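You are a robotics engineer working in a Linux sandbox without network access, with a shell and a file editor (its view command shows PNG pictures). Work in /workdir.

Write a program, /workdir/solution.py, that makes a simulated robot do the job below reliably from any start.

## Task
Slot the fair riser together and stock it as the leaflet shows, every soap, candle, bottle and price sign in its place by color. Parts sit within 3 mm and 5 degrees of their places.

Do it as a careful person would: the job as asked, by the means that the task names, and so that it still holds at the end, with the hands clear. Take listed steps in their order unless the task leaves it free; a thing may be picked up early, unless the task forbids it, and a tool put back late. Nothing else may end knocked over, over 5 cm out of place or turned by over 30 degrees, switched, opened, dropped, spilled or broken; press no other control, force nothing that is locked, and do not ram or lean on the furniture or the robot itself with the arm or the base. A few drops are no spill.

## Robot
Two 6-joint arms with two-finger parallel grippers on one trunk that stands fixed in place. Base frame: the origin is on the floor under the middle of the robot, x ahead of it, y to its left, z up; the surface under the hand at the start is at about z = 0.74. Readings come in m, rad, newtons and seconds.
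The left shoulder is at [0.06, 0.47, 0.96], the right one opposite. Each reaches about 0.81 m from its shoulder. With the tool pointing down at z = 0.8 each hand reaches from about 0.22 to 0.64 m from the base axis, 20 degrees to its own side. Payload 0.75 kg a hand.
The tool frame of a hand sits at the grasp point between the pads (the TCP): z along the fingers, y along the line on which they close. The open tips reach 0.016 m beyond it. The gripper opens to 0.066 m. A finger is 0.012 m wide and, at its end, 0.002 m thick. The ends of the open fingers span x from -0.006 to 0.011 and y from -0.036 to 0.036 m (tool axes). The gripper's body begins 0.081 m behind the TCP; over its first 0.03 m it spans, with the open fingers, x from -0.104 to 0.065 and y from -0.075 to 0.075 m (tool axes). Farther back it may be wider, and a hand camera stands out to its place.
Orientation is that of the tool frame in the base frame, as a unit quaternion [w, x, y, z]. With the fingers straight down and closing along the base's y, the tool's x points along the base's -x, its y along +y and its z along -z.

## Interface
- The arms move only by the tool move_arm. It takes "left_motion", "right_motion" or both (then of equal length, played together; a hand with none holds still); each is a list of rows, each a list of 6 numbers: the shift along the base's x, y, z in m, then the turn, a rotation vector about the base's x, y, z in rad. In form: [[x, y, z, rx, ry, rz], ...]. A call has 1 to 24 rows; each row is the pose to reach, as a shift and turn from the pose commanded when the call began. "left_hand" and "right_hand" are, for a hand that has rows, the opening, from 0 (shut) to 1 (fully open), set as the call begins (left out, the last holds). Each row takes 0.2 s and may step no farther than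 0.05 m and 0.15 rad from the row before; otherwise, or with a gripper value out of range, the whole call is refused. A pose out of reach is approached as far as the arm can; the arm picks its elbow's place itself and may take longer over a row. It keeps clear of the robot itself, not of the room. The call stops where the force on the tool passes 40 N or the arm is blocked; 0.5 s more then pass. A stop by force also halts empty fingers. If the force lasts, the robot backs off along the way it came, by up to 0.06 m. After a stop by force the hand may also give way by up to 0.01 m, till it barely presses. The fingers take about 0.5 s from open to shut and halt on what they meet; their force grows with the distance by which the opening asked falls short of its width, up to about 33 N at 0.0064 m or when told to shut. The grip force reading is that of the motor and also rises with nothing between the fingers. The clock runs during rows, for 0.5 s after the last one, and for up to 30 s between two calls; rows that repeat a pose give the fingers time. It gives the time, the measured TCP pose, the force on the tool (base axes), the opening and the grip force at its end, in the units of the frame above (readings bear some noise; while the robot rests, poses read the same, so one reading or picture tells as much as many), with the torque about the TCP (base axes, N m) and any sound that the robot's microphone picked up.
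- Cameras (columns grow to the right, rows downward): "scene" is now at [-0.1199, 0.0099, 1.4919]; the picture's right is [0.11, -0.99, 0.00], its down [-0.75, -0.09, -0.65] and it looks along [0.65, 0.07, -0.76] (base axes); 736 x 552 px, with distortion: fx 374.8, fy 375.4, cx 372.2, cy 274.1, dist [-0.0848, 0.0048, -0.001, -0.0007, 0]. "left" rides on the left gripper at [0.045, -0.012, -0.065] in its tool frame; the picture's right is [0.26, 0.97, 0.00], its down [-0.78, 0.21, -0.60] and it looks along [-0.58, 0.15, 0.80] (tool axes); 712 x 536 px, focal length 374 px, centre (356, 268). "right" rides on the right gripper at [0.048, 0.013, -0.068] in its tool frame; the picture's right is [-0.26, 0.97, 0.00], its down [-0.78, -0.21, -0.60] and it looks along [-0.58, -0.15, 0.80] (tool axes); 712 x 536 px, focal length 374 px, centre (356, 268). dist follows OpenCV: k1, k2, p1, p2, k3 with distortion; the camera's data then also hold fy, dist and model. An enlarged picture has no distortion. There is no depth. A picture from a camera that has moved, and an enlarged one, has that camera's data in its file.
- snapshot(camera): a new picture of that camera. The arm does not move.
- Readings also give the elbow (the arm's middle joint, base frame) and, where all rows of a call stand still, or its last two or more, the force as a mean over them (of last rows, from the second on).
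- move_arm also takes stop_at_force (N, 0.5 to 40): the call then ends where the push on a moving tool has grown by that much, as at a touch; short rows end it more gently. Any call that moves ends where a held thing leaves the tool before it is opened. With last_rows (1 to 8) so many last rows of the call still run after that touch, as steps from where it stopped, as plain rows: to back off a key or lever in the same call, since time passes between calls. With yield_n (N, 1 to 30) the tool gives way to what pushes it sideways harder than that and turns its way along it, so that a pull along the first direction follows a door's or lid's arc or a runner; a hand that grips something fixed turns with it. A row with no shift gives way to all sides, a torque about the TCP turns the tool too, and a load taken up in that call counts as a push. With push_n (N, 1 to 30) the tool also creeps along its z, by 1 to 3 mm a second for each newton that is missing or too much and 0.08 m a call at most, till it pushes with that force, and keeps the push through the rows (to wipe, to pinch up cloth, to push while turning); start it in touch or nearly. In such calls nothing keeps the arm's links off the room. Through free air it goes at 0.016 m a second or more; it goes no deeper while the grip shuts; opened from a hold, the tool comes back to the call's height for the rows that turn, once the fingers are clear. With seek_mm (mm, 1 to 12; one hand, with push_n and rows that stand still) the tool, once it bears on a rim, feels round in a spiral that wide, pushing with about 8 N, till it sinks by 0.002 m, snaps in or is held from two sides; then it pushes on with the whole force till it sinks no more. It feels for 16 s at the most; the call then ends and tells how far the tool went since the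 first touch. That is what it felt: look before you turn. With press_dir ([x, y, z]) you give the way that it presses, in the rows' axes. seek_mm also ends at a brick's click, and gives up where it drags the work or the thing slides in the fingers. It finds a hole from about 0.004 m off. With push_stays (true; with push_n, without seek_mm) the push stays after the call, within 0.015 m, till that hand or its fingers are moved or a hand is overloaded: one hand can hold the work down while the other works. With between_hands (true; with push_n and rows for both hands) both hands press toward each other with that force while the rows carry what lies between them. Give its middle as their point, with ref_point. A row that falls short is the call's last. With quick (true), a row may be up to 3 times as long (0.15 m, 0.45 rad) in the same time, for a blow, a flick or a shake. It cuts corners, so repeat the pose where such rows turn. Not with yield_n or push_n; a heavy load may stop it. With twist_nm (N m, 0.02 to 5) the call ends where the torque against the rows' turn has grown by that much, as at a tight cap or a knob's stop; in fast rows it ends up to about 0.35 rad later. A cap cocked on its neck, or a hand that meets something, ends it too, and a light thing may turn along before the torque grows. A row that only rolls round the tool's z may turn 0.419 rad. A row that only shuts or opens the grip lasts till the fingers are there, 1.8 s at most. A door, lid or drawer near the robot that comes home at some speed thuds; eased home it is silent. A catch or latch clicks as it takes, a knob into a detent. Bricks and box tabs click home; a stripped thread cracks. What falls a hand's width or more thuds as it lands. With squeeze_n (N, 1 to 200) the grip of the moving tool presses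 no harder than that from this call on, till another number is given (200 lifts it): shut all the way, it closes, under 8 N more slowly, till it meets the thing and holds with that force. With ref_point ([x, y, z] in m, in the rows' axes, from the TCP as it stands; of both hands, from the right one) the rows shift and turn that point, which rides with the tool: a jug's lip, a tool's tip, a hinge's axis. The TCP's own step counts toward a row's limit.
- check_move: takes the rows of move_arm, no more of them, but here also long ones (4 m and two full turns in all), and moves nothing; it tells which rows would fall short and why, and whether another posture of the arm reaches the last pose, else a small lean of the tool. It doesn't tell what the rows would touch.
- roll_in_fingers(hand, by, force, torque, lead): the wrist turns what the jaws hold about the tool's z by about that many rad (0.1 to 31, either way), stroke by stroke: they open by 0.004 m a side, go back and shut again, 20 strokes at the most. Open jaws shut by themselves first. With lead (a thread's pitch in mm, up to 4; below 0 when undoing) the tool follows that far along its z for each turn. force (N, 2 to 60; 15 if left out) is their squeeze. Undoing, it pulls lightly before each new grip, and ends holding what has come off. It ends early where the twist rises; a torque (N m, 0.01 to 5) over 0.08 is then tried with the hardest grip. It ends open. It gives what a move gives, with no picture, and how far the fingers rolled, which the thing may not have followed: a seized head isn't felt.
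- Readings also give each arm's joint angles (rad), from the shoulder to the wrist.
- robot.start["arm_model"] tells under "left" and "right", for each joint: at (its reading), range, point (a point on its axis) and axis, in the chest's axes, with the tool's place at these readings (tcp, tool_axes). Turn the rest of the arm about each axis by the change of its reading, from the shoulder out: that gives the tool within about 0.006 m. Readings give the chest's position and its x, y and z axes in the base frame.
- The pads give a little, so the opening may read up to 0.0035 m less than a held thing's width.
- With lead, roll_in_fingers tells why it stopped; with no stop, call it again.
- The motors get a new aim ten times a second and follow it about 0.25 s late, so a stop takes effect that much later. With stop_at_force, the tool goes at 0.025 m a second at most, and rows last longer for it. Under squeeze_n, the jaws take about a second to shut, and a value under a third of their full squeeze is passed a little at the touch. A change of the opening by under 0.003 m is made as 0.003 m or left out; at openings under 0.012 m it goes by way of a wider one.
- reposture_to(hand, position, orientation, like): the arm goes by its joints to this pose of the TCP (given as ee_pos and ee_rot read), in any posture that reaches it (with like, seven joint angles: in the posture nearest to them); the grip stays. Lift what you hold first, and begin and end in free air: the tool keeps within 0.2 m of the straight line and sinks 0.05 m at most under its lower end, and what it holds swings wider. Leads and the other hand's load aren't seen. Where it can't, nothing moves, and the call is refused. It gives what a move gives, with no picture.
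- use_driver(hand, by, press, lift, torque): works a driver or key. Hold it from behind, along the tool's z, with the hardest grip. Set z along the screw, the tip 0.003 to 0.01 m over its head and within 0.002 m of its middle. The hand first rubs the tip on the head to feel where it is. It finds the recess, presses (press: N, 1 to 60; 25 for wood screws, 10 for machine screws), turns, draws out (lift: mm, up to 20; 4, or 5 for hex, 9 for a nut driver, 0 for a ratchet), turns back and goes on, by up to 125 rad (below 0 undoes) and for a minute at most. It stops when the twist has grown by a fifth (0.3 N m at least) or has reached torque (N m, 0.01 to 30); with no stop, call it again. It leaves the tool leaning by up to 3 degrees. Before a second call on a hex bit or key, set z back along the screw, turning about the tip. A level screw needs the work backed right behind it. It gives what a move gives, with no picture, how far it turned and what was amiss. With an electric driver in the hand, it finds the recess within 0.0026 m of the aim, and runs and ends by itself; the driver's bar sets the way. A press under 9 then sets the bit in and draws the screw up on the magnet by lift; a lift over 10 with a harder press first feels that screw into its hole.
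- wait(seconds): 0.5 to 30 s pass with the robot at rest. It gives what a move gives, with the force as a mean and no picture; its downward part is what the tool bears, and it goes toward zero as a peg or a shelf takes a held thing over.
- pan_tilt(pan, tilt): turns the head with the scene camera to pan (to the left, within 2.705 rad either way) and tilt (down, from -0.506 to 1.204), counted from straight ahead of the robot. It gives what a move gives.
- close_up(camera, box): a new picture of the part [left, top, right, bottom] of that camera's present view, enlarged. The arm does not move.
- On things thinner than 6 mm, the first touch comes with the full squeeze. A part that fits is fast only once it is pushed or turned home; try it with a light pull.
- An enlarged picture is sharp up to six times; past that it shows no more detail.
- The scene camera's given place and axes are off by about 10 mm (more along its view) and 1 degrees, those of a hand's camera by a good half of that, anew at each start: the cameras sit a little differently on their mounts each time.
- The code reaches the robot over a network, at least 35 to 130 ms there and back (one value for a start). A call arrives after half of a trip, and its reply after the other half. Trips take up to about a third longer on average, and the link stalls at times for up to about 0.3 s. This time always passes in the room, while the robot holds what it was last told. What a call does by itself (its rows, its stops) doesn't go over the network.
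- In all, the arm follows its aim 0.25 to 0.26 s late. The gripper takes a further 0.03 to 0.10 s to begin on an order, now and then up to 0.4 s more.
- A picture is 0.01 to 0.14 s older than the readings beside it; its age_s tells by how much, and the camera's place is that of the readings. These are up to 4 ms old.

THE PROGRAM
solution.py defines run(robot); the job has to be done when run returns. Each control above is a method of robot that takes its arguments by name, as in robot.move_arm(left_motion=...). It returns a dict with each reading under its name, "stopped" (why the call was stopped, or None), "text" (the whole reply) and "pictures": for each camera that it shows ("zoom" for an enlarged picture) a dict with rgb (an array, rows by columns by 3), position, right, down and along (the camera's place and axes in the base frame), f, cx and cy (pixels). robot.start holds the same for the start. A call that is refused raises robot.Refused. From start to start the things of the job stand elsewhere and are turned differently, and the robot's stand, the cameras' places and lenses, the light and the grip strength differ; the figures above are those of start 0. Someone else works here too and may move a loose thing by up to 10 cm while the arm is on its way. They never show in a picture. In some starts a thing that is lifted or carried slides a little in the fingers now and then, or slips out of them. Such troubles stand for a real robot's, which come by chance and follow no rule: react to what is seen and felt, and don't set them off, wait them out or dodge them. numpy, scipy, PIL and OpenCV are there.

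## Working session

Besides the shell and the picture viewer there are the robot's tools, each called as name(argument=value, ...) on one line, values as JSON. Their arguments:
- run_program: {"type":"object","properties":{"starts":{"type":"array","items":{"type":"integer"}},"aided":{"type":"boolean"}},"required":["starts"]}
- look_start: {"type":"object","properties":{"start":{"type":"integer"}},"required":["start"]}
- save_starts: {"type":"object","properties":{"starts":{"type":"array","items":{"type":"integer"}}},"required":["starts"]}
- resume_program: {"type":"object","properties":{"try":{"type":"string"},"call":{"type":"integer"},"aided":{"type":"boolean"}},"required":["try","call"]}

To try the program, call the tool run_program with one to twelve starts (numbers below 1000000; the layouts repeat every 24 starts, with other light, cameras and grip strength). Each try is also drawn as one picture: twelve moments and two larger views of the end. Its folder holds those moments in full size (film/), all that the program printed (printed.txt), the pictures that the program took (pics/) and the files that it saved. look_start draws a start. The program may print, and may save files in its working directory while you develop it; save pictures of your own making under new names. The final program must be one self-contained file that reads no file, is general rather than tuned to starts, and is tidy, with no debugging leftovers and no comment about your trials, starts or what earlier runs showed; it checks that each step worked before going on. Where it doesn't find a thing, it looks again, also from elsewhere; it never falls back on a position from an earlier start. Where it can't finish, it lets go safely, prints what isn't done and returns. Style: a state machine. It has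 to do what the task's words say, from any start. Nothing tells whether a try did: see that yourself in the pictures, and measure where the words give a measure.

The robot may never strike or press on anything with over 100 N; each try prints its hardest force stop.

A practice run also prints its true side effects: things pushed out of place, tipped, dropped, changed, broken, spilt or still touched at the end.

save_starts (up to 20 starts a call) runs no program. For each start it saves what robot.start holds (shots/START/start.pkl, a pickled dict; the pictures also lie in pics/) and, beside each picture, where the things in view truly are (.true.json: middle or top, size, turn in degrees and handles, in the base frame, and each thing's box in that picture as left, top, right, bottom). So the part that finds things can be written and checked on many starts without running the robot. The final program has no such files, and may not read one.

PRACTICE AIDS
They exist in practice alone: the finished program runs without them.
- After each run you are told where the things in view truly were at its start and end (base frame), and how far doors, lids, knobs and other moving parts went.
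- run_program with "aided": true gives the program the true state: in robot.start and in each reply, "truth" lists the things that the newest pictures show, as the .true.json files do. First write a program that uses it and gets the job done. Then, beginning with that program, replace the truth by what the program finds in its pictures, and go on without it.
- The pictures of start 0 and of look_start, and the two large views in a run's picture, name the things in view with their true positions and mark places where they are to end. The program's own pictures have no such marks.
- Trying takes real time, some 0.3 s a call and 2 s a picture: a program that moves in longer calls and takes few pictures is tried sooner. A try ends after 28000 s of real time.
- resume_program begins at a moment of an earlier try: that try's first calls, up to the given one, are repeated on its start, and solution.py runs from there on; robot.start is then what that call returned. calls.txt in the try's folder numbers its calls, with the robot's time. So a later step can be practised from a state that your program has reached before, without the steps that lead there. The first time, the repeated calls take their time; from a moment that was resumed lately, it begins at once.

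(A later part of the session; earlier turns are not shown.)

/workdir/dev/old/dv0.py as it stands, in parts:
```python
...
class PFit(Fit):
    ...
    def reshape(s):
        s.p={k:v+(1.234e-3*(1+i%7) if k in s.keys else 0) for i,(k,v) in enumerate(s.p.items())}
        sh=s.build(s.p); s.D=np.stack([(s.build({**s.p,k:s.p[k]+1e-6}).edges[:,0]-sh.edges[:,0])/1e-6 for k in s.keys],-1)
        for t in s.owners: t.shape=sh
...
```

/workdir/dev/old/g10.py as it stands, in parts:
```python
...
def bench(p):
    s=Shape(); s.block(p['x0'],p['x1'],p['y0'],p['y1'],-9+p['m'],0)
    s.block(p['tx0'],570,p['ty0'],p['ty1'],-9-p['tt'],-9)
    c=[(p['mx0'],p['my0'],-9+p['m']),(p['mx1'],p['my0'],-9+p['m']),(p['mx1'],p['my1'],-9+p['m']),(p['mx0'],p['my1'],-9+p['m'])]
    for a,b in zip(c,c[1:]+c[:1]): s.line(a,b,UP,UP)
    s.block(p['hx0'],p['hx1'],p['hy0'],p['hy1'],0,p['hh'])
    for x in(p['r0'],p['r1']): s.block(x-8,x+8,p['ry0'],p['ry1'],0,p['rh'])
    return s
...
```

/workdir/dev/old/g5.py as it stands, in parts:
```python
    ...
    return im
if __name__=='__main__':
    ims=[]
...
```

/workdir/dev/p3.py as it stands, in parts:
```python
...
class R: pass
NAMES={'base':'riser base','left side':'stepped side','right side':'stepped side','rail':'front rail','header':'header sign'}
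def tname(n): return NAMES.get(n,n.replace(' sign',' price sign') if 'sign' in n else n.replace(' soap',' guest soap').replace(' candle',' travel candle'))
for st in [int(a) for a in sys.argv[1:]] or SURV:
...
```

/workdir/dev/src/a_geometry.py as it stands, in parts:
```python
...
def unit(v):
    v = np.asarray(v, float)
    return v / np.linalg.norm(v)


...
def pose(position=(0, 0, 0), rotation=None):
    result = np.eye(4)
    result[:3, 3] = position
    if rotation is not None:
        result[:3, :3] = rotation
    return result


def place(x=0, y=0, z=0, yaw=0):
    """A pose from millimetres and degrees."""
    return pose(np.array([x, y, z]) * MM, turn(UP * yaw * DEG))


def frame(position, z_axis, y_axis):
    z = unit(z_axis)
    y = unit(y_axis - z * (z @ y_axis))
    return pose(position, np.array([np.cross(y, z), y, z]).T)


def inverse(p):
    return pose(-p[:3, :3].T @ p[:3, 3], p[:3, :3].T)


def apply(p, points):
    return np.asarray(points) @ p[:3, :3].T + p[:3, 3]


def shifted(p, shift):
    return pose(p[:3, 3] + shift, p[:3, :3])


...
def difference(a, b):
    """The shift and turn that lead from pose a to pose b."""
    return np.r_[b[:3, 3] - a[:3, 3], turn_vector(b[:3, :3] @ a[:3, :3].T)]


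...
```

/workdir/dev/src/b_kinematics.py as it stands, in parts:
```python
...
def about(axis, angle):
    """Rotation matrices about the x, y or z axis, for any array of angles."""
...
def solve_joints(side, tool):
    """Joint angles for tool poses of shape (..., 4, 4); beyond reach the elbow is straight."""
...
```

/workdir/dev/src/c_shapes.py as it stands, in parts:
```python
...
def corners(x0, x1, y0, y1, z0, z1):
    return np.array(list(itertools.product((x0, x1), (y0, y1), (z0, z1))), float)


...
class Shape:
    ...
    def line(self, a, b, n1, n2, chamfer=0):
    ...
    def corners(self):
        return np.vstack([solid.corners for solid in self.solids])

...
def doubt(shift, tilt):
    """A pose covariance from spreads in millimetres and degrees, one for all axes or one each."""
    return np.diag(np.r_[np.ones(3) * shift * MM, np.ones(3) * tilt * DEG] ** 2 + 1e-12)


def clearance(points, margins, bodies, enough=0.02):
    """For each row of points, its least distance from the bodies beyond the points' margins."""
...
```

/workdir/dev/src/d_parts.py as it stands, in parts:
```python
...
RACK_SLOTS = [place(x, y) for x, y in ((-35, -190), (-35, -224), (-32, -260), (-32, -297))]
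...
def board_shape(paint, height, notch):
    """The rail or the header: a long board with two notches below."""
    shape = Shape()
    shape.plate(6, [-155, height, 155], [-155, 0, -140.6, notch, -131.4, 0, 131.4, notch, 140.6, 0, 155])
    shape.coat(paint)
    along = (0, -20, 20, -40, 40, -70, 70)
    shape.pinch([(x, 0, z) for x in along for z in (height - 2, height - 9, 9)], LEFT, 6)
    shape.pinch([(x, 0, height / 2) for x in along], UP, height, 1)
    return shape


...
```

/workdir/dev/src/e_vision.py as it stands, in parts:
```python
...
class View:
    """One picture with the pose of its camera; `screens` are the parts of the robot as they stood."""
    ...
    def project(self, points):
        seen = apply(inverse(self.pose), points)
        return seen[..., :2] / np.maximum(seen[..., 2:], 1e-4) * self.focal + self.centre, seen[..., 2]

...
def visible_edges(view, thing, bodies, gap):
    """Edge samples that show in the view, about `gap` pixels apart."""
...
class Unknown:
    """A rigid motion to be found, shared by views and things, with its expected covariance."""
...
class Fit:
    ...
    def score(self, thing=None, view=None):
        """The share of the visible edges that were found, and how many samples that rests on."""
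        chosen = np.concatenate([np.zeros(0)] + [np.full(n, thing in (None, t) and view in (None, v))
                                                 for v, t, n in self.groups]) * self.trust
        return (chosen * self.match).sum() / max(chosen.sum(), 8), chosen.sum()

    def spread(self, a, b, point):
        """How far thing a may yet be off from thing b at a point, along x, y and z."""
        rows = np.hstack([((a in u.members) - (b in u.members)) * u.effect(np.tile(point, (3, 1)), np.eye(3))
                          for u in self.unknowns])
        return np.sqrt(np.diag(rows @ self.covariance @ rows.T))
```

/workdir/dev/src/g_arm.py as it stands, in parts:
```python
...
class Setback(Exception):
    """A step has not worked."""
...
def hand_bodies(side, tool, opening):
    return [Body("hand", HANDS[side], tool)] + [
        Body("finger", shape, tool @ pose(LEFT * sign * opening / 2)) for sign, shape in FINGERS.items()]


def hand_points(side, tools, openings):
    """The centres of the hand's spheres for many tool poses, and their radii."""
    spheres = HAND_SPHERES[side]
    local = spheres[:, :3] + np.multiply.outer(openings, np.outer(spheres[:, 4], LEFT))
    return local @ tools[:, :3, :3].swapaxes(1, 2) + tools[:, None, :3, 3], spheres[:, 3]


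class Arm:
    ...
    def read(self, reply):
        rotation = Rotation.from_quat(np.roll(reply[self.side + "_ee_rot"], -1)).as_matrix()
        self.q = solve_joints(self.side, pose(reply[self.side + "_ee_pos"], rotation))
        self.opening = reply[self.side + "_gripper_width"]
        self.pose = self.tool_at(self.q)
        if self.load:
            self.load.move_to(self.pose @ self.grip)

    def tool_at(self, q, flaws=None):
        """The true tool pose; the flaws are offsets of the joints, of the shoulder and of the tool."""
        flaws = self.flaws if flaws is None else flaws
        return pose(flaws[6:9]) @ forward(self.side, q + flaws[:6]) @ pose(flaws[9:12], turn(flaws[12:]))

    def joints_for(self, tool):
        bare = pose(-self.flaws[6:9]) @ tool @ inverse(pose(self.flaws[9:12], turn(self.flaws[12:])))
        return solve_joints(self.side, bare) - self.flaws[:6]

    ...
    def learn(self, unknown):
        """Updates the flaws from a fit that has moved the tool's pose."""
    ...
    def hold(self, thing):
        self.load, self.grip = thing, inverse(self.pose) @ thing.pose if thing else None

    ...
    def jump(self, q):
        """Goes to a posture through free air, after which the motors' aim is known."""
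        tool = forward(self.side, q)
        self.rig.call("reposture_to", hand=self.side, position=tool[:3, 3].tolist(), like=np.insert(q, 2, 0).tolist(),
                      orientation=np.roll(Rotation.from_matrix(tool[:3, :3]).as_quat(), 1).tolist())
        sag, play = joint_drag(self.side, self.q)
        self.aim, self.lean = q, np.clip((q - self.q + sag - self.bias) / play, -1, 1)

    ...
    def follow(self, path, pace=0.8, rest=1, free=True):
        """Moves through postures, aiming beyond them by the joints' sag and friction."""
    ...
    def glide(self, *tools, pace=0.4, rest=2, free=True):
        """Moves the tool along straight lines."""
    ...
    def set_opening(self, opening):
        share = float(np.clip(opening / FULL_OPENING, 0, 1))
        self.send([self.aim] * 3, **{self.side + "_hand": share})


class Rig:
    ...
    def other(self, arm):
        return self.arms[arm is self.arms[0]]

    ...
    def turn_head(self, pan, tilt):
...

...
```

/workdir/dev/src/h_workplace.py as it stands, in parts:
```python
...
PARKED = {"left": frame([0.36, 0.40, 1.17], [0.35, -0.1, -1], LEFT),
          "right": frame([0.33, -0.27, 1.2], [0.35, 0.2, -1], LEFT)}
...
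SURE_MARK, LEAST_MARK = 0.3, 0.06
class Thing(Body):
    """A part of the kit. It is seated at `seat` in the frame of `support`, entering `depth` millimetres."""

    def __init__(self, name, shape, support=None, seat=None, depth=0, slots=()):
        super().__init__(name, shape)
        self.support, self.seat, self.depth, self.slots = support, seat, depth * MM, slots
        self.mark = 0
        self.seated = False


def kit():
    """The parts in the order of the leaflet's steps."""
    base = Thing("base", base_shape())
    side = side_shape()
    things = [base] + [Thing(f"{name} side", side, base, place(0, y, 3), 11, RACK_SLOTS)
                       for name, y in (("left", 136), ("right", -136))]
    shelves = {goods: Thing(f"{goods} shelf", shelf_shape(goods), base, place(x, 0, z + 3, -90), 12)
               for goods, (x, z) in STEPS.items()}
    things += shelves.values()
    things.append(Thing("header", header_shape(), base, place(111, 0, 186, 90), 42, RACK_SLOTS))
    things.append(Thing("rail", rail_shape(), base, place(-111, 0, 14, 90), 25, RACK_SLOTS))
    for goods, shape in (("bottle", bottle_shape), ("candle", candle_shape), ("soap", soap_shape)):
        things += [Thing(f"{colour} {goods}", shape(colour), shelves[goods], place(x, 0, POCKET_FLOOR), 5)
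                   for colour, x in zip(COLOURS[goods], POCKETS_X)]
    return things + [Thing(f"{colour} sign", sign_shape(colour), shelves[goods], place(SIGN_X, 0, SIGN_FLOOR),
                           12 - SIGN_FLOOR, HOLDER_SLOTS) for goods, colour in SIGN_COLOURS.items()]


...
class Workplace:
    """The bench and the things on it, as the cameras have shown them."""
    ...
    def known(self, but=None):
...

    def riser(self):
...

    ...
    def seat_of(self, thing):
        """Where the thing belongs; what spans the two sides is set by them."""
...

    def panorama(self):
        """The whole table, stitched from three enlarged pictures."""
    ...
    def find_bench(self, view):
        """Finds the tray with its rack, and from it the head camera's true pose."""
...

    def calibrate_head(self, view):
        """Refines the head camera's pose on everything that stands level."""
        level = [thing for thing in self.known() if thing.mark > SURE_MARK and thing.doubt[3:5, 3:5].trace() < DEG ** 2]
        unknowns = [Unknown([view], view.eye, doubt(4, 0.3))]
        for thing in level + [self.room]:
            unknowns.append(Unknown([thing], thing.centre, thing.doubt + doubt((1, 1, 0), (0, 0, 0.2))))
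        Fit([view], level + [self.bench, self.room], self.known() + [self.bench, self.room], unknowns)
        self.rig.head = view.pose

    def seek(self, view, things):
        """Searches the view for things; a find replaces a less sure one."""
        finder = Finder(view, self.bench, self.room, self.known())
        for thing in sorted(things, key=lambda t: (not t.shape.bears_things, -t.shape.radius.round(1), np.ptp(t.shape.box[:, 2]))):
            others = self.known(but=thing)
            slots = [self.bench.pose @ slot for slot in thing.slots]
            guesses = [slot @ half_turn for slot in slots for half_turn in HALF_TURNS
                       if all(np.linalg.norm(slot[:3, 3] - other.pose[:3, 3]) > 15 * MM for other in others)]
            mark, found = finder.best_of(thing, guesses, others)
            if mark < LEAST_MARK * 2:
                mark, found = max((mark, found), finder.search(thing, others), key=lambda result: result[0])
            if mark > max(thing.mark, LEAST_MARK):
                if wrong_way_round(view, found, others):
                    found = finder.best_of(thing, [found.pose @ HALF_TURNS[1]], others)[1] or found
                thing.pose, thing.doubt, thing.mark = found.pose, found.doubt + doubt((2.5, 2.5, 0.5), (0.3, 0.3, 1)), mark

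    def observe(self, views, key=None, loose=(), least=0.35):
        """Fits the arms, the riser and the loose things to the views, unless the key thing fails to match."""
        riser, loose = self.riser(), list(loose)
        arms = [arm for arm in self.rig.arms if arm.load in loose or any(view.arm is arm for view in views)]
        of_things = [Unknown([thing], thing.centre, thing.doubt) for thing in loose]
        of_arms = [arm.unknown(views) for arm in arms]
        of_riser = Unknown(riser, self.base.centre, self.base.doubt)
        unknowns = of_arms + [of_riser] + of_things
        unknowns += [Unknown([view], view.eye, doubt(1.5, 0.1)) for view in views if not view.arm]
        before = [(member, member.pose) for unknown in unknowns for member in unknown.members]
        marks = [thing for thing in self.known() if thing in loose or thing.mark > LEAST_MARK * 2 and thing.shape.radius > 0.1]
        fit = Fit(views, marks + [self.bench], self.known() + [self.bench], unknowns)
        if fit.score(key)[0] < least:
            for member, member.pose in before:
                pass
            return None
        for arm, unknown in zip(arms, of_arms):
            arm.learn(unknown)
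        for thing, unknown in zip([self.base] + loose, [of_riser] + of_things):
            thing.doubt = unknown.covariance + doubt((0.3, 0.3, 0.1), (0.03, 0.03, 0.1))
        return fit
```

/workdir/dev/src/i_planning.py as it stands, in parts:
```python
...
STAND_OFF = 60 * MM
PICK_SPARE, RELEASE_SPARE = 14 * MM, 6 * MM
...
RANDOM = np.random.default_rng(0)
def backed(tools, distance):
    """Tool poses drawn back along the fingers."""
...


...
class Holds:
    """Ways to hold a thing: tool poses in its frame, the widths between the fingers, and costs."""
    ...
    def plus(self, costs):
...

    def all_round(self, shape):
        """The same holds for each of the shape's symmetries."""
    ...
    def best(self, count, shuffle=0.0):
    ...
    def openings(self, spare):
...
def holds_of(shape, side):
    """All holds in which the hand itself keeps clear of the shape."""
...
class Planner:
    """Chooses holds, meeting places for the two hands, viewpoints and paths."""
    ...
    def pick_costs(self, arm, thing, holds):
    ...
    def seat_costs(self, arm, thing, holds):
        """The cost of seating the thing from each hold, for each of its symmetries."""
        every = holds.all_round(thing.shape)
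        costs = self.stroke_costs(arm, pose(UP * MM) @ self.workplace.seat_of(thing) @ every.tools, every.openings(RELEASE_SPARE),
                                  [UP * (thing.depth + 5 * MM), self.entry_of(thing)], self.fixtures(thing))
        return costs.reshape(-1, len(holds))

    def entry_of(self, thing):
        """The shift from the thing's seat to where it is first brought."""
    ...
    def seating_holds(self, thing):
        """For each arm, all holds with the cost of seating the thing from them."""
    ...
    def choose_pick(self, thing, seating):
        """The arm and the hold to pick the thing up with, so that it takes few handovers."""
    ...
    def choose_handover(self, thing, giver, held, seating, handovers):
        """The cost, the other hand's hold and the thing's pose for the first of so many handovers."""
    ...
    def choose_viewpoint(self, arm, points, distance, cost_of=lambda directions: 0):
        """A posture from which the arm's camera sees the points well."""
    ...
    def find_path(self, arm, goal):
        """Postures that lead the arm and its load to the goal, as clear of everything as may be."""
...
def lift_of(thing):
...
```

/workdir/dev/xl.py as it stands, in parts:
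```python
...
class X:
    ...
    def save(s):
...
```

```bash
cd /workdir/dev; python - <<'E'
s=open('src/h_workplace.py').read()
i=s.index('    def calibrate_head'); j=s.index('    def seek'); s=s[:i]+s[j:]
i=s.index('    def observe')
s=s[:i]+'''    def observe(self, views, loose=(), least=0.35, tries=2):
        """Fits the arms, the riser and the loose things to the views; None if the first of those doesn't match."""
        loose = list(loose)
        arms = [arm for arm in self.rig.arms if arm.load in loose or any(view.arm is arm for view in views)]
        marks = [thing for thing in self.known() if thing in loose or thing.mark > SURE_MARK and thing.shape.radius > 0.1]
        for seed in range(tries):
            of_arms = [arm.unknown(views) for arm in arms]
            of_things = [Unknown(self.riser(), self.base.centre, self.base.doubt)] if self.base in marks else []
            of_things += [Unknown([thing], thing.centre, thing.doubt) for thing in marks
                          if thing is not self.base and (thing in loose or not thing.seated and not thing.slots)]
            unknowns = of_arms + of_things + [Unknown([view], view.eye, doubt(1, 0.1)) for view in views if not view.arm]
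            before = {member: member.pose for unknown in unknowns for member in unknown.members}
            fit = Fit(views, marks + [self.bench], self.known() + [self.bench], unknowns, seed)
            if fit.score(*loose[:1])[0] >= least:
                for arm, unknown in zip(arms, of_arms):
                    arm.learn(unknown)
                for unknown in of_things:
                    unknown.members[0].doubt = unknown.covariance + doubt((0.2, 0.2, 0.05), (0.02, 0.02, 0.05))
                return fit
            for member, old_pose in before.items():
                member.pose = old_pose
        return None
'''
open('src/h_workplace.py','w').write(s)
E
cat > src/j_job.py <<'E'


# ---------------------------------------------------------------- the job

def misfit(thing, goal):
    """How far the thing's lower corners lie sideways from where the goal would put them."""
    foot = thing.shape.box[::2]
    return np.linalg.norm((apply(thing.pose, foot) - apply(goal, foot))[:, :2], axis=1).max()


def grip_doubt(arm, shift, tilt):
    """The doubt about a held thing, which can slide and turn between the pads but hardly otherwise."""
    both = np.kron(np.eye(2), arm.pose[:3, :3])
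    about_pads = doubt((shift, 0.5, shift), (1.2, tilt, 1.2))
    lever = np.eye(6)
    lever[:3, 3:] = np.cross(arm.load.centre - apply(arm.pose, PINCH_POINT), np.eye(3))
    return lever @ both @ about_pads @ both.T @ lever.T


class Job:
    """The state machine: each state does one step, checks it, and returns the next state."""

    def __init__(self, robot):
        self.rig = Rig(robot)
        self.workplace = Workplace(self.rig)
        self.planner = Planner(self.workplace)
        self.thing = self.arm = self.hold = self.seating = None
        self.setbacks = 0

    def run(self, state):
        while state:
            try:
                state = self.enter(state)
            except Setback as setback:
                print(f"{state.__name__}: {setback}")
                state = self.recover

    def enter(self, state):
        return state()

    # ---- moves and looks that the states share

    def travel(self, arm, q):
        if abs(q - arm.q).max() > 0.04:
            arm.follow(self.planner.find_path(arm, q))

    def park(self, arm):
        self.travel(arm, solve_joints(arm.side, PARKED[arm.side]))

    def look_from(self, arm, points, distance, **preference):
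        """Takes the arm's camera to where it sees the points; None if it can't get there."""
        q = self.planner.choose_viewpoint(arm, points, distance, **preference)
        if q is None:
            return None
        if arm.opening < FULL_OPENING - 3 * MM:
            arm.set_opening(FULL_OPENING)
        self.travel(arm, q)
        return self.rig.view(arm=arm)

    def measure_load(self):
        """Finds how the held thing lies over its seat."""
        arm, thing, workplace = self.arm, self.thing, self.workplace
        points = np.vstack([thing.box, apply(workplace.seat_of(thing), thing.shape.box)])
        points = (points[:, None] + corners(-1, 1, -1, 1, -1, 1) * 0.015).reshape(-1, 3)
        views = [self.rig.view(points), self.rig.view(arm=arm)]
        supports = workplace.sides if thing.support is workplace.base else [thing.support]
        if not workplace.observe(views, [thing] + [s for s in supports if s.seated and thing not in workplace.sides], 0.3):
            raise Setback(f"the {thing.name} is not seen in the hand")

    # ---- states

    def survey(self):
        for arm in self.rig.arms:
            arm.jump(solve_joints(arm.side, PARKED[arm.side]))
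        self.rig.turn_head(0.1, 0.88)
        view = self.workplace.panorama()
        self.workplace.find_bench(view)
        self.workplace.seek(view, self.workplace.things)
        return self.calibrate

    def calibrate(self):
        """Each hand looks over its half of the table, which shows its arm's flaws and what the head can't see."""
        workplace = self.workplace
        for arm, spots in zip(self.rig.arms, (((-150, 60), (0, 330)), ((0, -190), (30, -400)))):
            for spot in (None, *spots):
                if spot:
                    view = self.look_from(arm, apply(workplace.bench.pose @ place(*spot), corners(-1, 1, -1, 1, 0, 1) * 0.05), 0.27)
                else:
                    arm.follow([arm.q + 0.03, arm.q], rest=2)
                    view = self.rig.view(arm=arm)
                if view and workplace.observe([view], least=0.45, tries=5):
                    workplace.seek(view, [thing for thing in workplace.things if thing.mark < SURE_MARK])
            self.park(arm)
        return self.choose

    def choose(self):
        self.thing = next((thing for thing in self.workplace.things[1:] if not thing.seated), None)
        return self.thing and self.plan

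    def plan(self):
        self.seating = self.planner.seating_holds(self.thing)
        _, self.arm, self.hold = self.planner.choose_pick(self.thing, self.seating)
        self.park(self.rig.other(self.arm))
        return self.approach

    def approach(self):
        """Brings the hand before the thing and checks with its camera where the thing is."""
        arm, thing = self.arm, self.thing
        arm.set_opening(self.hold.openings(PICK_SPARE)[0])
        self.travel(arm, arm.joints_for(backed(thing.pose @ self.hold.tools[0], STAND_OFF)))
        if not self.workplace.observe([self.rig.view(arm=arm)], [thing]):
            raise Setback(f"the {thing.name} is not where it was")
        return self.grasp

    def grasp(self):
        arm, thing, giver = self.arm, self.thing, self.rig.other(self.arm)
        tool = thing.pose @ self.hold.tools[0]
        arm.glide(backed(tool, STAND_OFF * 0.8), backed(tool, 0.022))
        arm.glide(tool, pace=0.25)
        arm.set_opening(0)
        if not -4 * MM < arm.opening - self.hold.widths[0] < 2.5 * MM:
            raise Setback(f"the fingers have missed the {thing.name}")
        grip = inverse(arm.pose) @ thing.pose
        pinch = apply(grip @ self.hold.tools[0], PINCH_POINT)
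        squaring = pose(pinch * (1, 0, 1), align((grip @ self.hold.tools[0])[:3, 1], LEFT)) @ pose(-pinch)
        thing.pose = arm.pose @ squaring @ grip
        arm.hold(thing)
        thing.doubt = grip_doubt(arm, 2, 2.5)
        if giver.load:
            self.let_go(giver)
            self.park(giver)
        else:
            arm.glide(shifted(arm.pose, UP * lift_of(thing)), pace=0.3, rest=0, free=False)
        return self.route

    def let_go(self, arm):
        arm.hold(None)
        arm.set_opening(arm.opening + RELEASE_SPARE + 2 * MM)
        arm.glide(backed(arm.pose, STAND_OFF), pace=0.35, rest=0, free=False)

    def route(self):
        """Takes the thing to its seat if this hand can, else to where the other hand can take it."""
        arm, thing = self.arm, self.thing
        held = Holds([inverse(arm.grip)], self.hold.widths, [0])
        costs = self.planner.seat_costs(arm, thing, held)[:, 0]
        if costs.min() < 9:
            thing.pose = thing.pose @ inverse(thing.shape.symmetries[costs.argmin()])
            arm.hold(thing)
            return self.bring
        for handovers in (1, 1, 2, 2):
            handover = self.planner.choose_handover(thing, arm, held, self.seating, handovers)
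            if handover:
                _, self.hold, meeting = handover
                self.travel(arm, arm.joints_for(meeting @ held.tools[0]))
                self.arm = self.rig.other(arm)
                return self.approach
        raise Setback(f"no way to hand the {thing.name} on")

    def bring(self):
        arm, thing = self.arm, self.thing
        entry = shifted(self.workplace.seat_of(thing), self.planner.entry_of(thing))
        self.travel(arm, arm.joints_for(entry @ inverse(arm.grip)))
        thing.doubt = grip_doubt(arm, 2.5, 3)
        self.measure_load()
        return self.align

    def align(self):
        """Holds the thing just over its seat till the cameras show it in line."""
        arm, thing = self.arm, self.thing
        for _ in range(4):
            goal = shifted(self.workplace.seat_of(thing), UP * (thing.depth + 4 * MM))
            for _ in range(3):
                tool = goal @ inverse(arm.grip)
                arm.glide(shifted(tool, UP * 14 * MM), tool, pace=0.2, rest=3)
                if misfit(thing, goal) < 0.4 * MM:
                    break
            thing.doubt = thing.doubt + grip_doubt(arm, 0.5, 0.5) / 10
            self.measure_load()
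            if misfit(thing, self.workplace.seat_of(thing)) < 0.5 * MM:
                break
        return self.insert

    def insert(self):
        arm, thing = self.arm, self.thing
        seat = self.workplace.seat_of(thing)
        for height in (thing.depth - 3 * MM, 0):
            arm.glide(shifted(seat, UP * height) @ inverse(arm.grip), pace=0.1, rest=3, free=False)
        thing.doubt = grip_doubt(arm, 2.5, 3)
        self.measure_load()
        if np.linalg.norm(thing.box - apply(self.workplace.seat_of(thing), thing.shape.box), axis=1)[::2].max() > 3 * MM:
            arm.glide(shifted(seat, UP * (thing.depth + 12 * MM)) @ inverse(arm.grip), pace=0.2)
            self.setbacks += 1
            return self.align if self.setbacks < 12 else None
        return self.release

    def release(self):
        arm, thing = self.arm, self.thing
        self.let_go(arm)
        thing.pose, thing.seated = self.workplace.seat_of(thing), True
        thing.doubt = doubt((0.45, 0.45, 0.15), (0.15, 0.15, 0.2))
        return self.choose

    def recover(self):
        return None


def run(robot):
    job = Job(robot)
    job.run(job.survey)
E
cat > harness.py <<'E'


# ================= development harness (not part of the final program)
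import pickle, sys, time, types, os, io
np.set_printoptions(precision=2, suppress=True, linewidth=220)
class Dev: t = 0; n = 0; cpu = 0; log = []; pic = 0; job = None; reply = None
def say(*a): print('[%4d %5.0f]' % (Dev.n, Dev.t), *a, flush=True)
def mm(d): return '(' + ' '.join('%.1f' % (v * 1e3) for v in d[:3]) + ' |' + ' '.join('%.1f' % (v / DEG) for v in d[3:]) + ')'
def draw(v, things, bodies):
    im = v.rgb.copy()
    for t in things:
        for u in v.project(apply(t.pose, t.shape.edges[visible_edges(v, t, bodies, 5), 0]))[0]: cv2.circle(im, (int(round(u[0])), int(round(u[1]))), 0, (255, 0, 255), -1)
    return im
def keep(name, ims):
    h = max(i.shape[0] for i in ims); cv2.imwrite('o%04d_%s.jpg' % (Dev.n, name), np.hstack([np.pad(i, ((0, h - i.shape[0]), (0, 0), (0, 0))) for i in ims])[..., ::-1], [1, 92])
def shapes(w): return dict({t.name: t.shape for t in w.things}, bench=w.bench.shape, room=w.room.shape, deck=DECK_SHAPE, **{'h' + k: v for k, v in HANDS.items()}, **{'f%d' % k: v for k, v in FINGERS.items()}, fa=FOREARM_SHAPE, ua=UPPER_ARM_SHAPE)
def dump(obj, w, path):
    ids = {id(s): k for k, s in shapes(w).items()}; ids[id(w.rig.robot)] = 'robot'; ids[id(w.rig.lenses)] = 'lenses'
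    with open(path, 'wb') as f:
        p = pickle.Pickler(f); p.persistent_id = lambda o: ids.get(id(o)); p.dump(obj)
def undump(path, robot=None):
    table = dict(shapes(Workplace(None)), robot=robot, lenses=pickle.load(open(os.path.dirname(path) + '/lenses.pkl', 'rb')))
    u = pickle.Unpickler(open(path, 'rb')); u.persistent_load = table.get; return u.load()
def wrap(cls, name):
    def deco(f):
        g = getattr(cls, name); h = lambda self, *a, **k: f(g, self, *a, **k); h.__name__ = name; setattr(cls, name, h)
    return deco
@wrap(Rig, 'call')
def _(g, self, name, **k):
    r = g(self, name, **k); Dev.n += 1; Dev.t = r.get('time', Dev.t)
    if 'time' in r: Dev.reply = r
    extra = [l for l in r['text'].split('\n') if ':' not in l or not l.startswith(('left_', 'right_', 'chest', 'time', 'head'))]
    if name in ('move_arm', 'reposture_to') and extra: say('TEXT', extra)
    return r
@wrap(Arm, 'follow')
def _(g, self, path, pace=0.8, rest=1, free=True):
    b = self.bias.copy(); q0 = self.q; g(self, path, pace, rest, free)
    Dev.log.append((self.side, q0, path[-1], self.aim, self.q, self.lean.copy(), b, free, rest, self.load and self.load.name))
    if CFG.get('moves'): say('   move', self.side[0], len(path), mm(difference(self.tool_at(path[-1]), self.pose)), 'F', Dev.reply[self.side + '_contact_force'], 'w %.1f' % (self.opening * 1e3), 'lean', self.lean.round(1), 'bias', (self.bias * 1e3).round(0))
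@wrap(Workplace, 'observe')
def _(g, self, views, loose=(), *a, **k):
    loose = list(loose); old = {m: m.pose for m in loose + self.rig.arms + [self.base]}; t0 = time.process_time()
    if CFG.get('fits'):
        rgbs = [v.rgb for v in views]
        for v in views: v.rgb = cv2.imencode('.jpg', v.rgb, [1, 97, cv2.IMWRITE_JPEG_SAMPLING_FACTOR, cv2.IMWRITE_JPEG_SAMPLING_FACTOR_444])[1]; v.__dict__.pop('smooth', 0); v.__dict__.pop('usable', 0)
        dump((self, views, loose, a, k), self, 'f%04d.pkl' % Dev.n)
        for v, r in zip(views, rgbs): v.rgb = r
    fit = g(self, views, loose, *a, **k)
    if fit:
        say('  observe %.1fs' % (time.process_time() - t0), ' '.join('%s:%.2f/%.0f' % ('S' if not v.arm else v.arm.side[0], *fit.score(None, v)) + (' key %.2f/%.0f' % fit.score(loose[0], v) if loose else '') for v in views),
            ' '.join((getattr(m, 'name', None) or m.side) + mm(difference(p, m.pose)) for m, p in old.items() if p is not None and abs(m.pose - p).max() > 2e-4))
        t = loose[0] if loose else None
        if t and t.support and any(a.load is t for a in self.rig.arms) and np.linalg.norm(self.seat_of(t)[:3, 3] - t.pose[:3, 3]) < .1:
            say('     to seat', mm(difference(self.seat_of(t), t.pose)), 'misfit %.2f' % (misfit(t, self.seat_of(t)) * 1e3), 'spread', fit.spread(t, t.support, t.pose[:3, 3]) * 1e3)
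    else: say('  observe FAILED')
    keep('obs', [draw(v, self.known() + [self.bench], self.known() + [self.bench]) for v in views]); return fit
@wrap(Workplace, 'seek')
def _(g, self, view, things):
    things = list(things); g(self, view, things)
    if things: say('  seek', ' '.join('%s %.2f%s' % (''.join(w[:2] for w in t.name.split()), t.mark, ' LY' * int(t.pose is not None and abs(t.pose[2, 2]) < .85)) for t in things)); keep('seek', [draw(view, self.known() + [self.bench], self.known() + [self.bench])])
def holdtxt(t, h): return 'at %s z %s y %s' % ((apply(h.tools[0], PINCH_POINT) * 1e3).round(0), h.tools[0][:3, 2], h.tools[0][:3, 1])
@wrap(Planner, 'choose_pick')
def _(g, self, thing, *a):
    t0 = time.process_time(); r = g(self, thing, *a); say('  pick', r[1].side, 'cost %.1f' % r[0], holdtxt(thing, r[2]), '%.1fs' % (time.process_time() - t0)); return r
@wrap(Job, 'enter')
def _(g, self, state):
    name = state.__name__; Dev.job = self
    dump((self, name, Dev.n, Dev.t), self.workplace, 's%04d_%s.pkl' % (Dev.n, name))
    if name == 'plan' and self.thing.name in CFG.get('stop', ()) or name in CFG.get('stop', ()): return None
    say(name.upper(), self.thing.name if self.thing else '', self.arm.side if self.arm else '', holdtxt(self.thing, self.hold) if name == 'approach' else '', 'cpu %.0f' % time.process_time())
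    return g(self, state)
def run(robot):
    try:
        if CFG.get('resume'):
            job, name, Dev.n, Dev.t = undump(CFG['resume'], robot); name = CFG.get('state', name)
        else: job, name = Job(robot), 'survey'
        pickle.dump({k: dict(p, rgb=np.zeros(p['rgb'].shape[:2] + (0,))) for k, p in job.rig.lenses.items()}, open('lenses.pkl', 'wb'))
        if CFG.get('code'): exec(open(CFG['code']).read(), globals(), ns := dict(job=job)); name = ns.get('name', name)
        if name: job.run(getattr(job, name))
    finally: pickle.dump(Dev.log, open('moves.pkl', 'wb')); say('END cpu %.0f' % time.process_time())
sys.modules['sol'] = types.ModuleType('sol'); sys.modules['sol'].__dict__.update(globals())
E
cat > build.py <<'E'
import sys,glob
src=''.join(open(f).read() for f in sorted(glob.glob('/workdir/dev/src/*.py')))
if sys.argv[1:]==['final']: out=src
else:
    cfg=eval('dict(%s)'%' '.join(sys.argv[1:]))
    if 'resume' in cfg and not cfg['resume'].endswith('.pkl'):
        r,n=cfg['resume'].split(':'); cfg['resume']=sorted(glob.glob('/workdir/runs/%s/s%04d_%s.pkl'%(r,int(n),cfg.pop('at','*'))),key=__import__('os').path.getmtime)[0]
    out='import os; os.environ["OPENBLAS_NUM_THREADS"]="1"; __name__="sol"; CFG=%r\n'%cfg+src+open('/workdir/dev/harness.py').read(); print(cfg)
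open('/workdir/solution.py','w').write(out)
E
cat > dv.py <<'E'
import os
os.environ.setdefault('OPENBLAS_NUM_THREADS','1')
import sys,glob,pickle,json,time
from PIL import Image
__name__='sol'; CFG={}
for f in sorted(glob.glob('/workdir/dev/src/*.py'))+(['/workdir/dev/harness.py']): exec(compile(open(f).read().split('@wrap(Rig')[0],f,'exec'))
sys.modules['sol']=types.ModuleType('sol'); sys.modules['sol'].__dict__.update(globals())
campose=camera_pose
def load(run): return pickle.load(open(f'/workdir/runs/{run}/log.pkl','rb'))
def state(run,n,at='*'): return undump(sorted(glob.glob('/workdir/runs/%s/s%04d_%s.pkl'%(run,n,at)),key=os.path.getmtime)[0])[0]
def fitcase(run,n):
    w,views,loose,a,k=undump('/workdir/runs/%s/f%04d.pkl'%(run,n))
    for v in views: v.rgb=cv2.imdecode(v.rgb,1)
    return w,views,loose,a,k
def overlay(v,things,bodies=None,k=1,gap=3,screens=False):
    im=cv2.resize(v.rgb,None,fx=k,fy=k,interpolation=cv2.INTER_CUBIC)
    for t in things:
        i=visible_edges(v,t,things if bodies is None else bodies,gap)
        for u,kd in zip((v.project(apply(t.pose,t.shape.edges[i,0]))[0]+0.5)*k-0.5,t.shape.edge_kind[i]): cv2.circle(im,(int(round(u[0])),int(round(u[1]))),0 if k<2 else 1,(255,0,255) if kd!=INNER else (0,0,255),-1)
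    for b in v.screens if screens else ():
        for s in b.shape.solids:
            u,z=v.project(apply(b.pose,s.corners))
            if z.min()>0.005: cv2.polylines(im,[cv2.convexHull((u*k).astype(np.int32))],True,(0,255,0),1)
    return im
def mont(ims,cols,name='a',scale=1):
    ims=[np.array(Image.open(i).convert('RGB')) if isinstance(i,str) else i for i in ims]
    ims=[cv2.resize(i,None,fx=scale,fy=scale,interpolation=cv2.INTER_AREA) for i in ims]
    h=max(i.shape[0] for i in ims); w=max(i.shape[1] for i in ims); W=np.zeros((h*((len(ims)+cols-1)//cols),w*cols,3),np.uint8)
    for k,i in enumerate(ims): W[k//cols*h:k//cols*h+i.shape[0],k%cols*w:k%cols*w+i.shape[1]]=i
    Image.fromarray(W).save(f'/workdir/v/{name}.png')
def truth(st):
    th={}
    for t in json.load(open(f'/workdir/shots/{st%24}/pics/000_scene.true.json'))['things']: th.setdefault(t['name'],[]).append(t)
    return th
def dstitch(pics,f=900,size=(1560,640),aim=(0.47,0.13,0.77)):
    eye=np.array(pics[0]['position']); z=unit(np.array(aim)-eye); T=frame(eye,z,np.cross(z,-LEFT))
    K=np.array([[f,0,size[0]/2-.5],[0,f,size[1]/2-.5],[0,0,1]]); out=np.zeros((size[1],size[0],3),np.uint8)
    for p in pics:
        Kp=np.array([[p['f'],0,p['cx']-.5],[0,p['f'],p['cy']-.5],[0,0,1]]); H=Kp@campose(p)[:3,:3].T@T[:3,:3]@np.linalg.inv(K)
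        cv2.warpPerspective(p['rgb'],H,size,out,cv2.INTER_LINEAR|cv2.WARP_INVERSE_MAP,cv2.BORDER_TRANSPARENT)
    return View(dict(rgb=out,f=f,cx=size[0]/2,cy=size[1]/2),T)
SURV=[1,2,5,6,7,9,12,14,17,19,22,23]
def pano(st):
    _,p=load(f'012_start{st}'); return dstitch([p['t%d'%i] for i in range(4)]),p
E
cat > p4.py <<'E'
# offline feasibility of the planner on the true layouts
from dv import *
NAMES={'base':'riser base','left side':'stepped side','right side':'stepped side','rail':'front rail','header':'header sign'}
def tname(n): return NAMES.get(n,n.replace(' sign',' price sign') if 'sign' in n else n.replace(' soap',' guest soap').replace(' candle',' travel candle'))
class Fake:
    def __init__(s,st): s.start=pickle.load(open(f'/workdir/shots/{st}/start.pkl','rb'))
def layout(st):
    job=Job(Fake(st)); w=job.workplace; th=truth(st); r=th['front rail'][0]
    w.bench.pose=w.room.pose=pose([*r['centre'][:2],TRAY_TOP],about(2,r['yaw']*DEG))@place(35,190); B=w.bench.pose
    for t in w.things:
        L=th.get(tname(t.name))
        if 'bottle' in t.name and 'shelf' not in t.name: t.pose=B@place(*{'b':(100,-345),'o':(25,-360),'w':(-60,-355)}[t.name[0]])
        elif t.name=='blue sign': t.pose=B@HOLDER_SLOTS[2]
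        elif L:
            x=L[-1 if t.name=='right side' else 0]; t.pose=pose([*x['centre'][:2],x['centre'][2]-x['size'][2]/2+0.006*(x['tilt']>0)],about(2,(x['yaw']+90*(t.name=='base'))*DEG))
    if st in(7,22): w.base.pose=B
    for a in job.rig.arms: a.q=solve_joints(a.side,PARKED[a.side]); a.pose=a.tool_at(a.q)
    return job
if __name__=='__main__' or sys.argv[0].endswith('p4.py'):
  for st in [int(a) for a in sys.argv[1:]] or range(24):
    job=layout(st); w=job.workplace; P=job.planner; out=[]; t0=time.time()
    for t in w.things[1:]:
        n=''.join(x[:2] for x in t.name.split())
        if t.pose is not None:
            S=P.seating_holds(t)
            try: c,a,h=P.choose_pick(t,S); out.append('%s %s%.0f'%(n,a.side[0].upper(),c))
            except Setback: out.append('%s FAIL(%s)'%(n,','.join('%.0f'%s.costs.min() for s in S.values())))
        t.pose=w.seat_of(t); t.seated=True
    print(st,w.base.pose[:2,3],'%.0fs'%(time.time()-t0),' '.join(out),flush=True)
E
df -h /workdir | tail -1; python p4.py 0 1
```

```text
/dev/vda        252G  2.7G   79G   4% /
0 [0.5 0.1] 5s lesi R9 risi R1 sosh L3 cash L4 bosh L16 he R7 ra FAIL(inf,inf) blbo R8 whbo R7 orbo R2 yeca FAIL(0,inf) reca R4 teca R1 piso L1 grso L1 puso L1 blsi R7 yesi R1 pisi R1
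1 [0.55 0.15] 6s lesi R10 risi R4 sosh L3 cash L2 bosh FAIL(4,inf) he R7 ra FAIL(inf,inf) blbo R8 whbo R8 orbo R8 yeca FAIL(0,inf) reca FAIL(0,inf) teca R7 piso L1 grso L1 puso L1 blsi R8 yesi R5 pisi R2
```

```bash
cd /workdir/dev; python - <<'E'
s=open('src/h_workplace.py').read()
s=s.replace('''    """A part of the kit. It is seated at `seat` in the frame of `support`, entering `depth` millimetres."""

    def __init__(self, name, shape, support=None, seat=None, depth=0, slots=()):
        super().__init__(name, shape)
        self.support, self.seat, self.depth, self.slots = support, seat, depth * MM, slots
''','''    """A part of the kit, which belongs at `seat` in the frame of `support` and may wait in one of `slots`.

    It enters `depth` millimetres and is let go `drop` millimetres short of that.
    """

    def __init__(self, name, shape, support=None, seat=None, depth=0, slots=(), drop=0):
        super().__init__(name, shape)
        self.support, self.seat, self.slots = support, seat, slots
        self.depth, self.drop = depth * MM, drop * MM
''').replace("25, RACK_SLOTS))","25, RACK_SLOTS, drop=7))")
open('src/h_workplace.py','w').write(s)
s=open('src/i_planning.py').read()
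s=s.replace("pose(UP * MM) @ self.workplace.seat_of(thing)","pose(UP * thing.drop) @ self.workplace.seat_of(thing)").replace("[UP * (thing.depth + 5 * MM), self.entry_of(thing)]","[UP * (thing.depth + 5 * MM - thing.drop), self.entry_of(thing) - UP * thing.drop]")
open('src/i_planning.py','w').write(s)
s=open('src/d_parts.py').read()
s=s.replace("for z in (height - 2, height - 9, 9)]","for z in (height + 1, height - 7, 9)]")
open('src/d_parts.py','w').write(s)
s=open('src/j_job.py').read()
s=s.replace("for height in (thing.depth - 3 * MM, 0):","for height in (thing.depth - 3 * MM, thing.drop):").replace("thing.box - apply(self.workplace.seat_of(thing), thing.shape.box), axis=1)","thing.box - UP * thing.drop - apply(self.workplace.seat_of(thing), thing.shape.box), axis=1)")
open('src/j_job.py','w').write(s)
E
cat > /tmp/t.py <<'E'
import sys; sys.path.insert(0,'/workdir/dev')
exec(open('/workdir/dev/p4.py').read().split("if __name__")[0])
job=layout(0); w=job.workplace; P=job.planner; L,R=job.rig.arms
for t in w.things[1:]:
    if t.name=='rail': print([s.costs.min() for s in P.seating_holds(t).values()])
    if t.name=='yellow candle': break
    t.pose=w.seat_of(t); t.seated=True
S=P.seating_holds(t)
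h=holds_of(t.shape,'right').all_round(t.shape); print(len(h)); pk=h.plus(P.pick_costs(R,t,h)).best(9999); print(len(pk),len(S[L].best(9999)))
for H in (pk,S[L].best(9999)): print(np.histogram(np.degrees(np.arccos(-H.tools[:,2,2])),np.arange(-7.5,120,15))[0])
takes=S[L].best(300,3)
for i in RANDOM.permutation(len(pk))[:15]:
    held=pk[[i]]; hand=hand_bodies('right',held.tools[0],held.openings(RELEASE_SPARE)[0]); G=[]
    for back, away in [(b, 0) for b in np.linspace(0, STAND_OFF, 4)] + [(0, 0.02), (0, 0.04)]:
        tools = pose(held.tools[0, :3, 2] * away) @ backed(takes.tools, back)
        G.append(clearance(*hand_points('left', tools, takes.openings(PICK_SPARE)), hand, 0.04))
    print('tilt %.0f cost %.1f'%(np.degrees(np.arccos(-held.tools[0,2,2])),held.costs[0]),np.sort(np.min(G,0))[-5:]*1e3,P.choose_handover(t,R,held,S,1) is not None)
E
python /tmp/t.py
```

```text
[np.float64(1.941500846133058), np.float64(2.5271459356847603)]
4608
484 1008
[ 92 180 168  40   4   0   0   0]
[ 96 192 192 192 192 144   0   0]
tilt 15 cost 0.3 [-3.35 -3.26 -3.26 -3.26  0.43] False
tilt 30 cost 0.5 [-2.57 -2.57 -2.26 -1.31 -0.65] False
tilt 30 cost 1.3 [-4.77 -4.77 -3.58 -2.77 -2.57] False
tilt 15 cost 0.4 [-3.07 -0.31  0.43  0.43  0.43] False
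tilt 0 cost 0.1 [0.43 0.43 0.43 0.65 1.32] False
tilt 45 cost 1.5 [-4.43 -4.43 -4.08 -3.53 -2.57] False
tilt 30 cost 1.2 [-2.86 -2.85 -1.05 -0.65 -0.17] False
tilt 15 cost 0.4 [-3.87 -3.87 -3.38 -3.26 -3.26] False
tilt 15 cost 0.3 [-3.87 -3.35 -3.26 -3.26 -2.49] False
tilt 30 cost 0.2 [-2.77 -2.77 -2.74 -2.23 -2.19] False
tilt 0 cost 0.1 [-0.95  0.18  0.18  0.43  0.43] False
tilt 15 cost 0.2 [-0.31 -0.31 -0.31  0.43  1.47] False
tilt 15 cost 0.4 [-3.87  0.43  0.43  0.43  0.43] False
tilt 0 cost 0.2 [-1.23  0.43  0.43  0.43  0.43] False
tilt 30 cost 0.2 [-2.57 -2.23 -2.23 -2.19 -1.31] False
```

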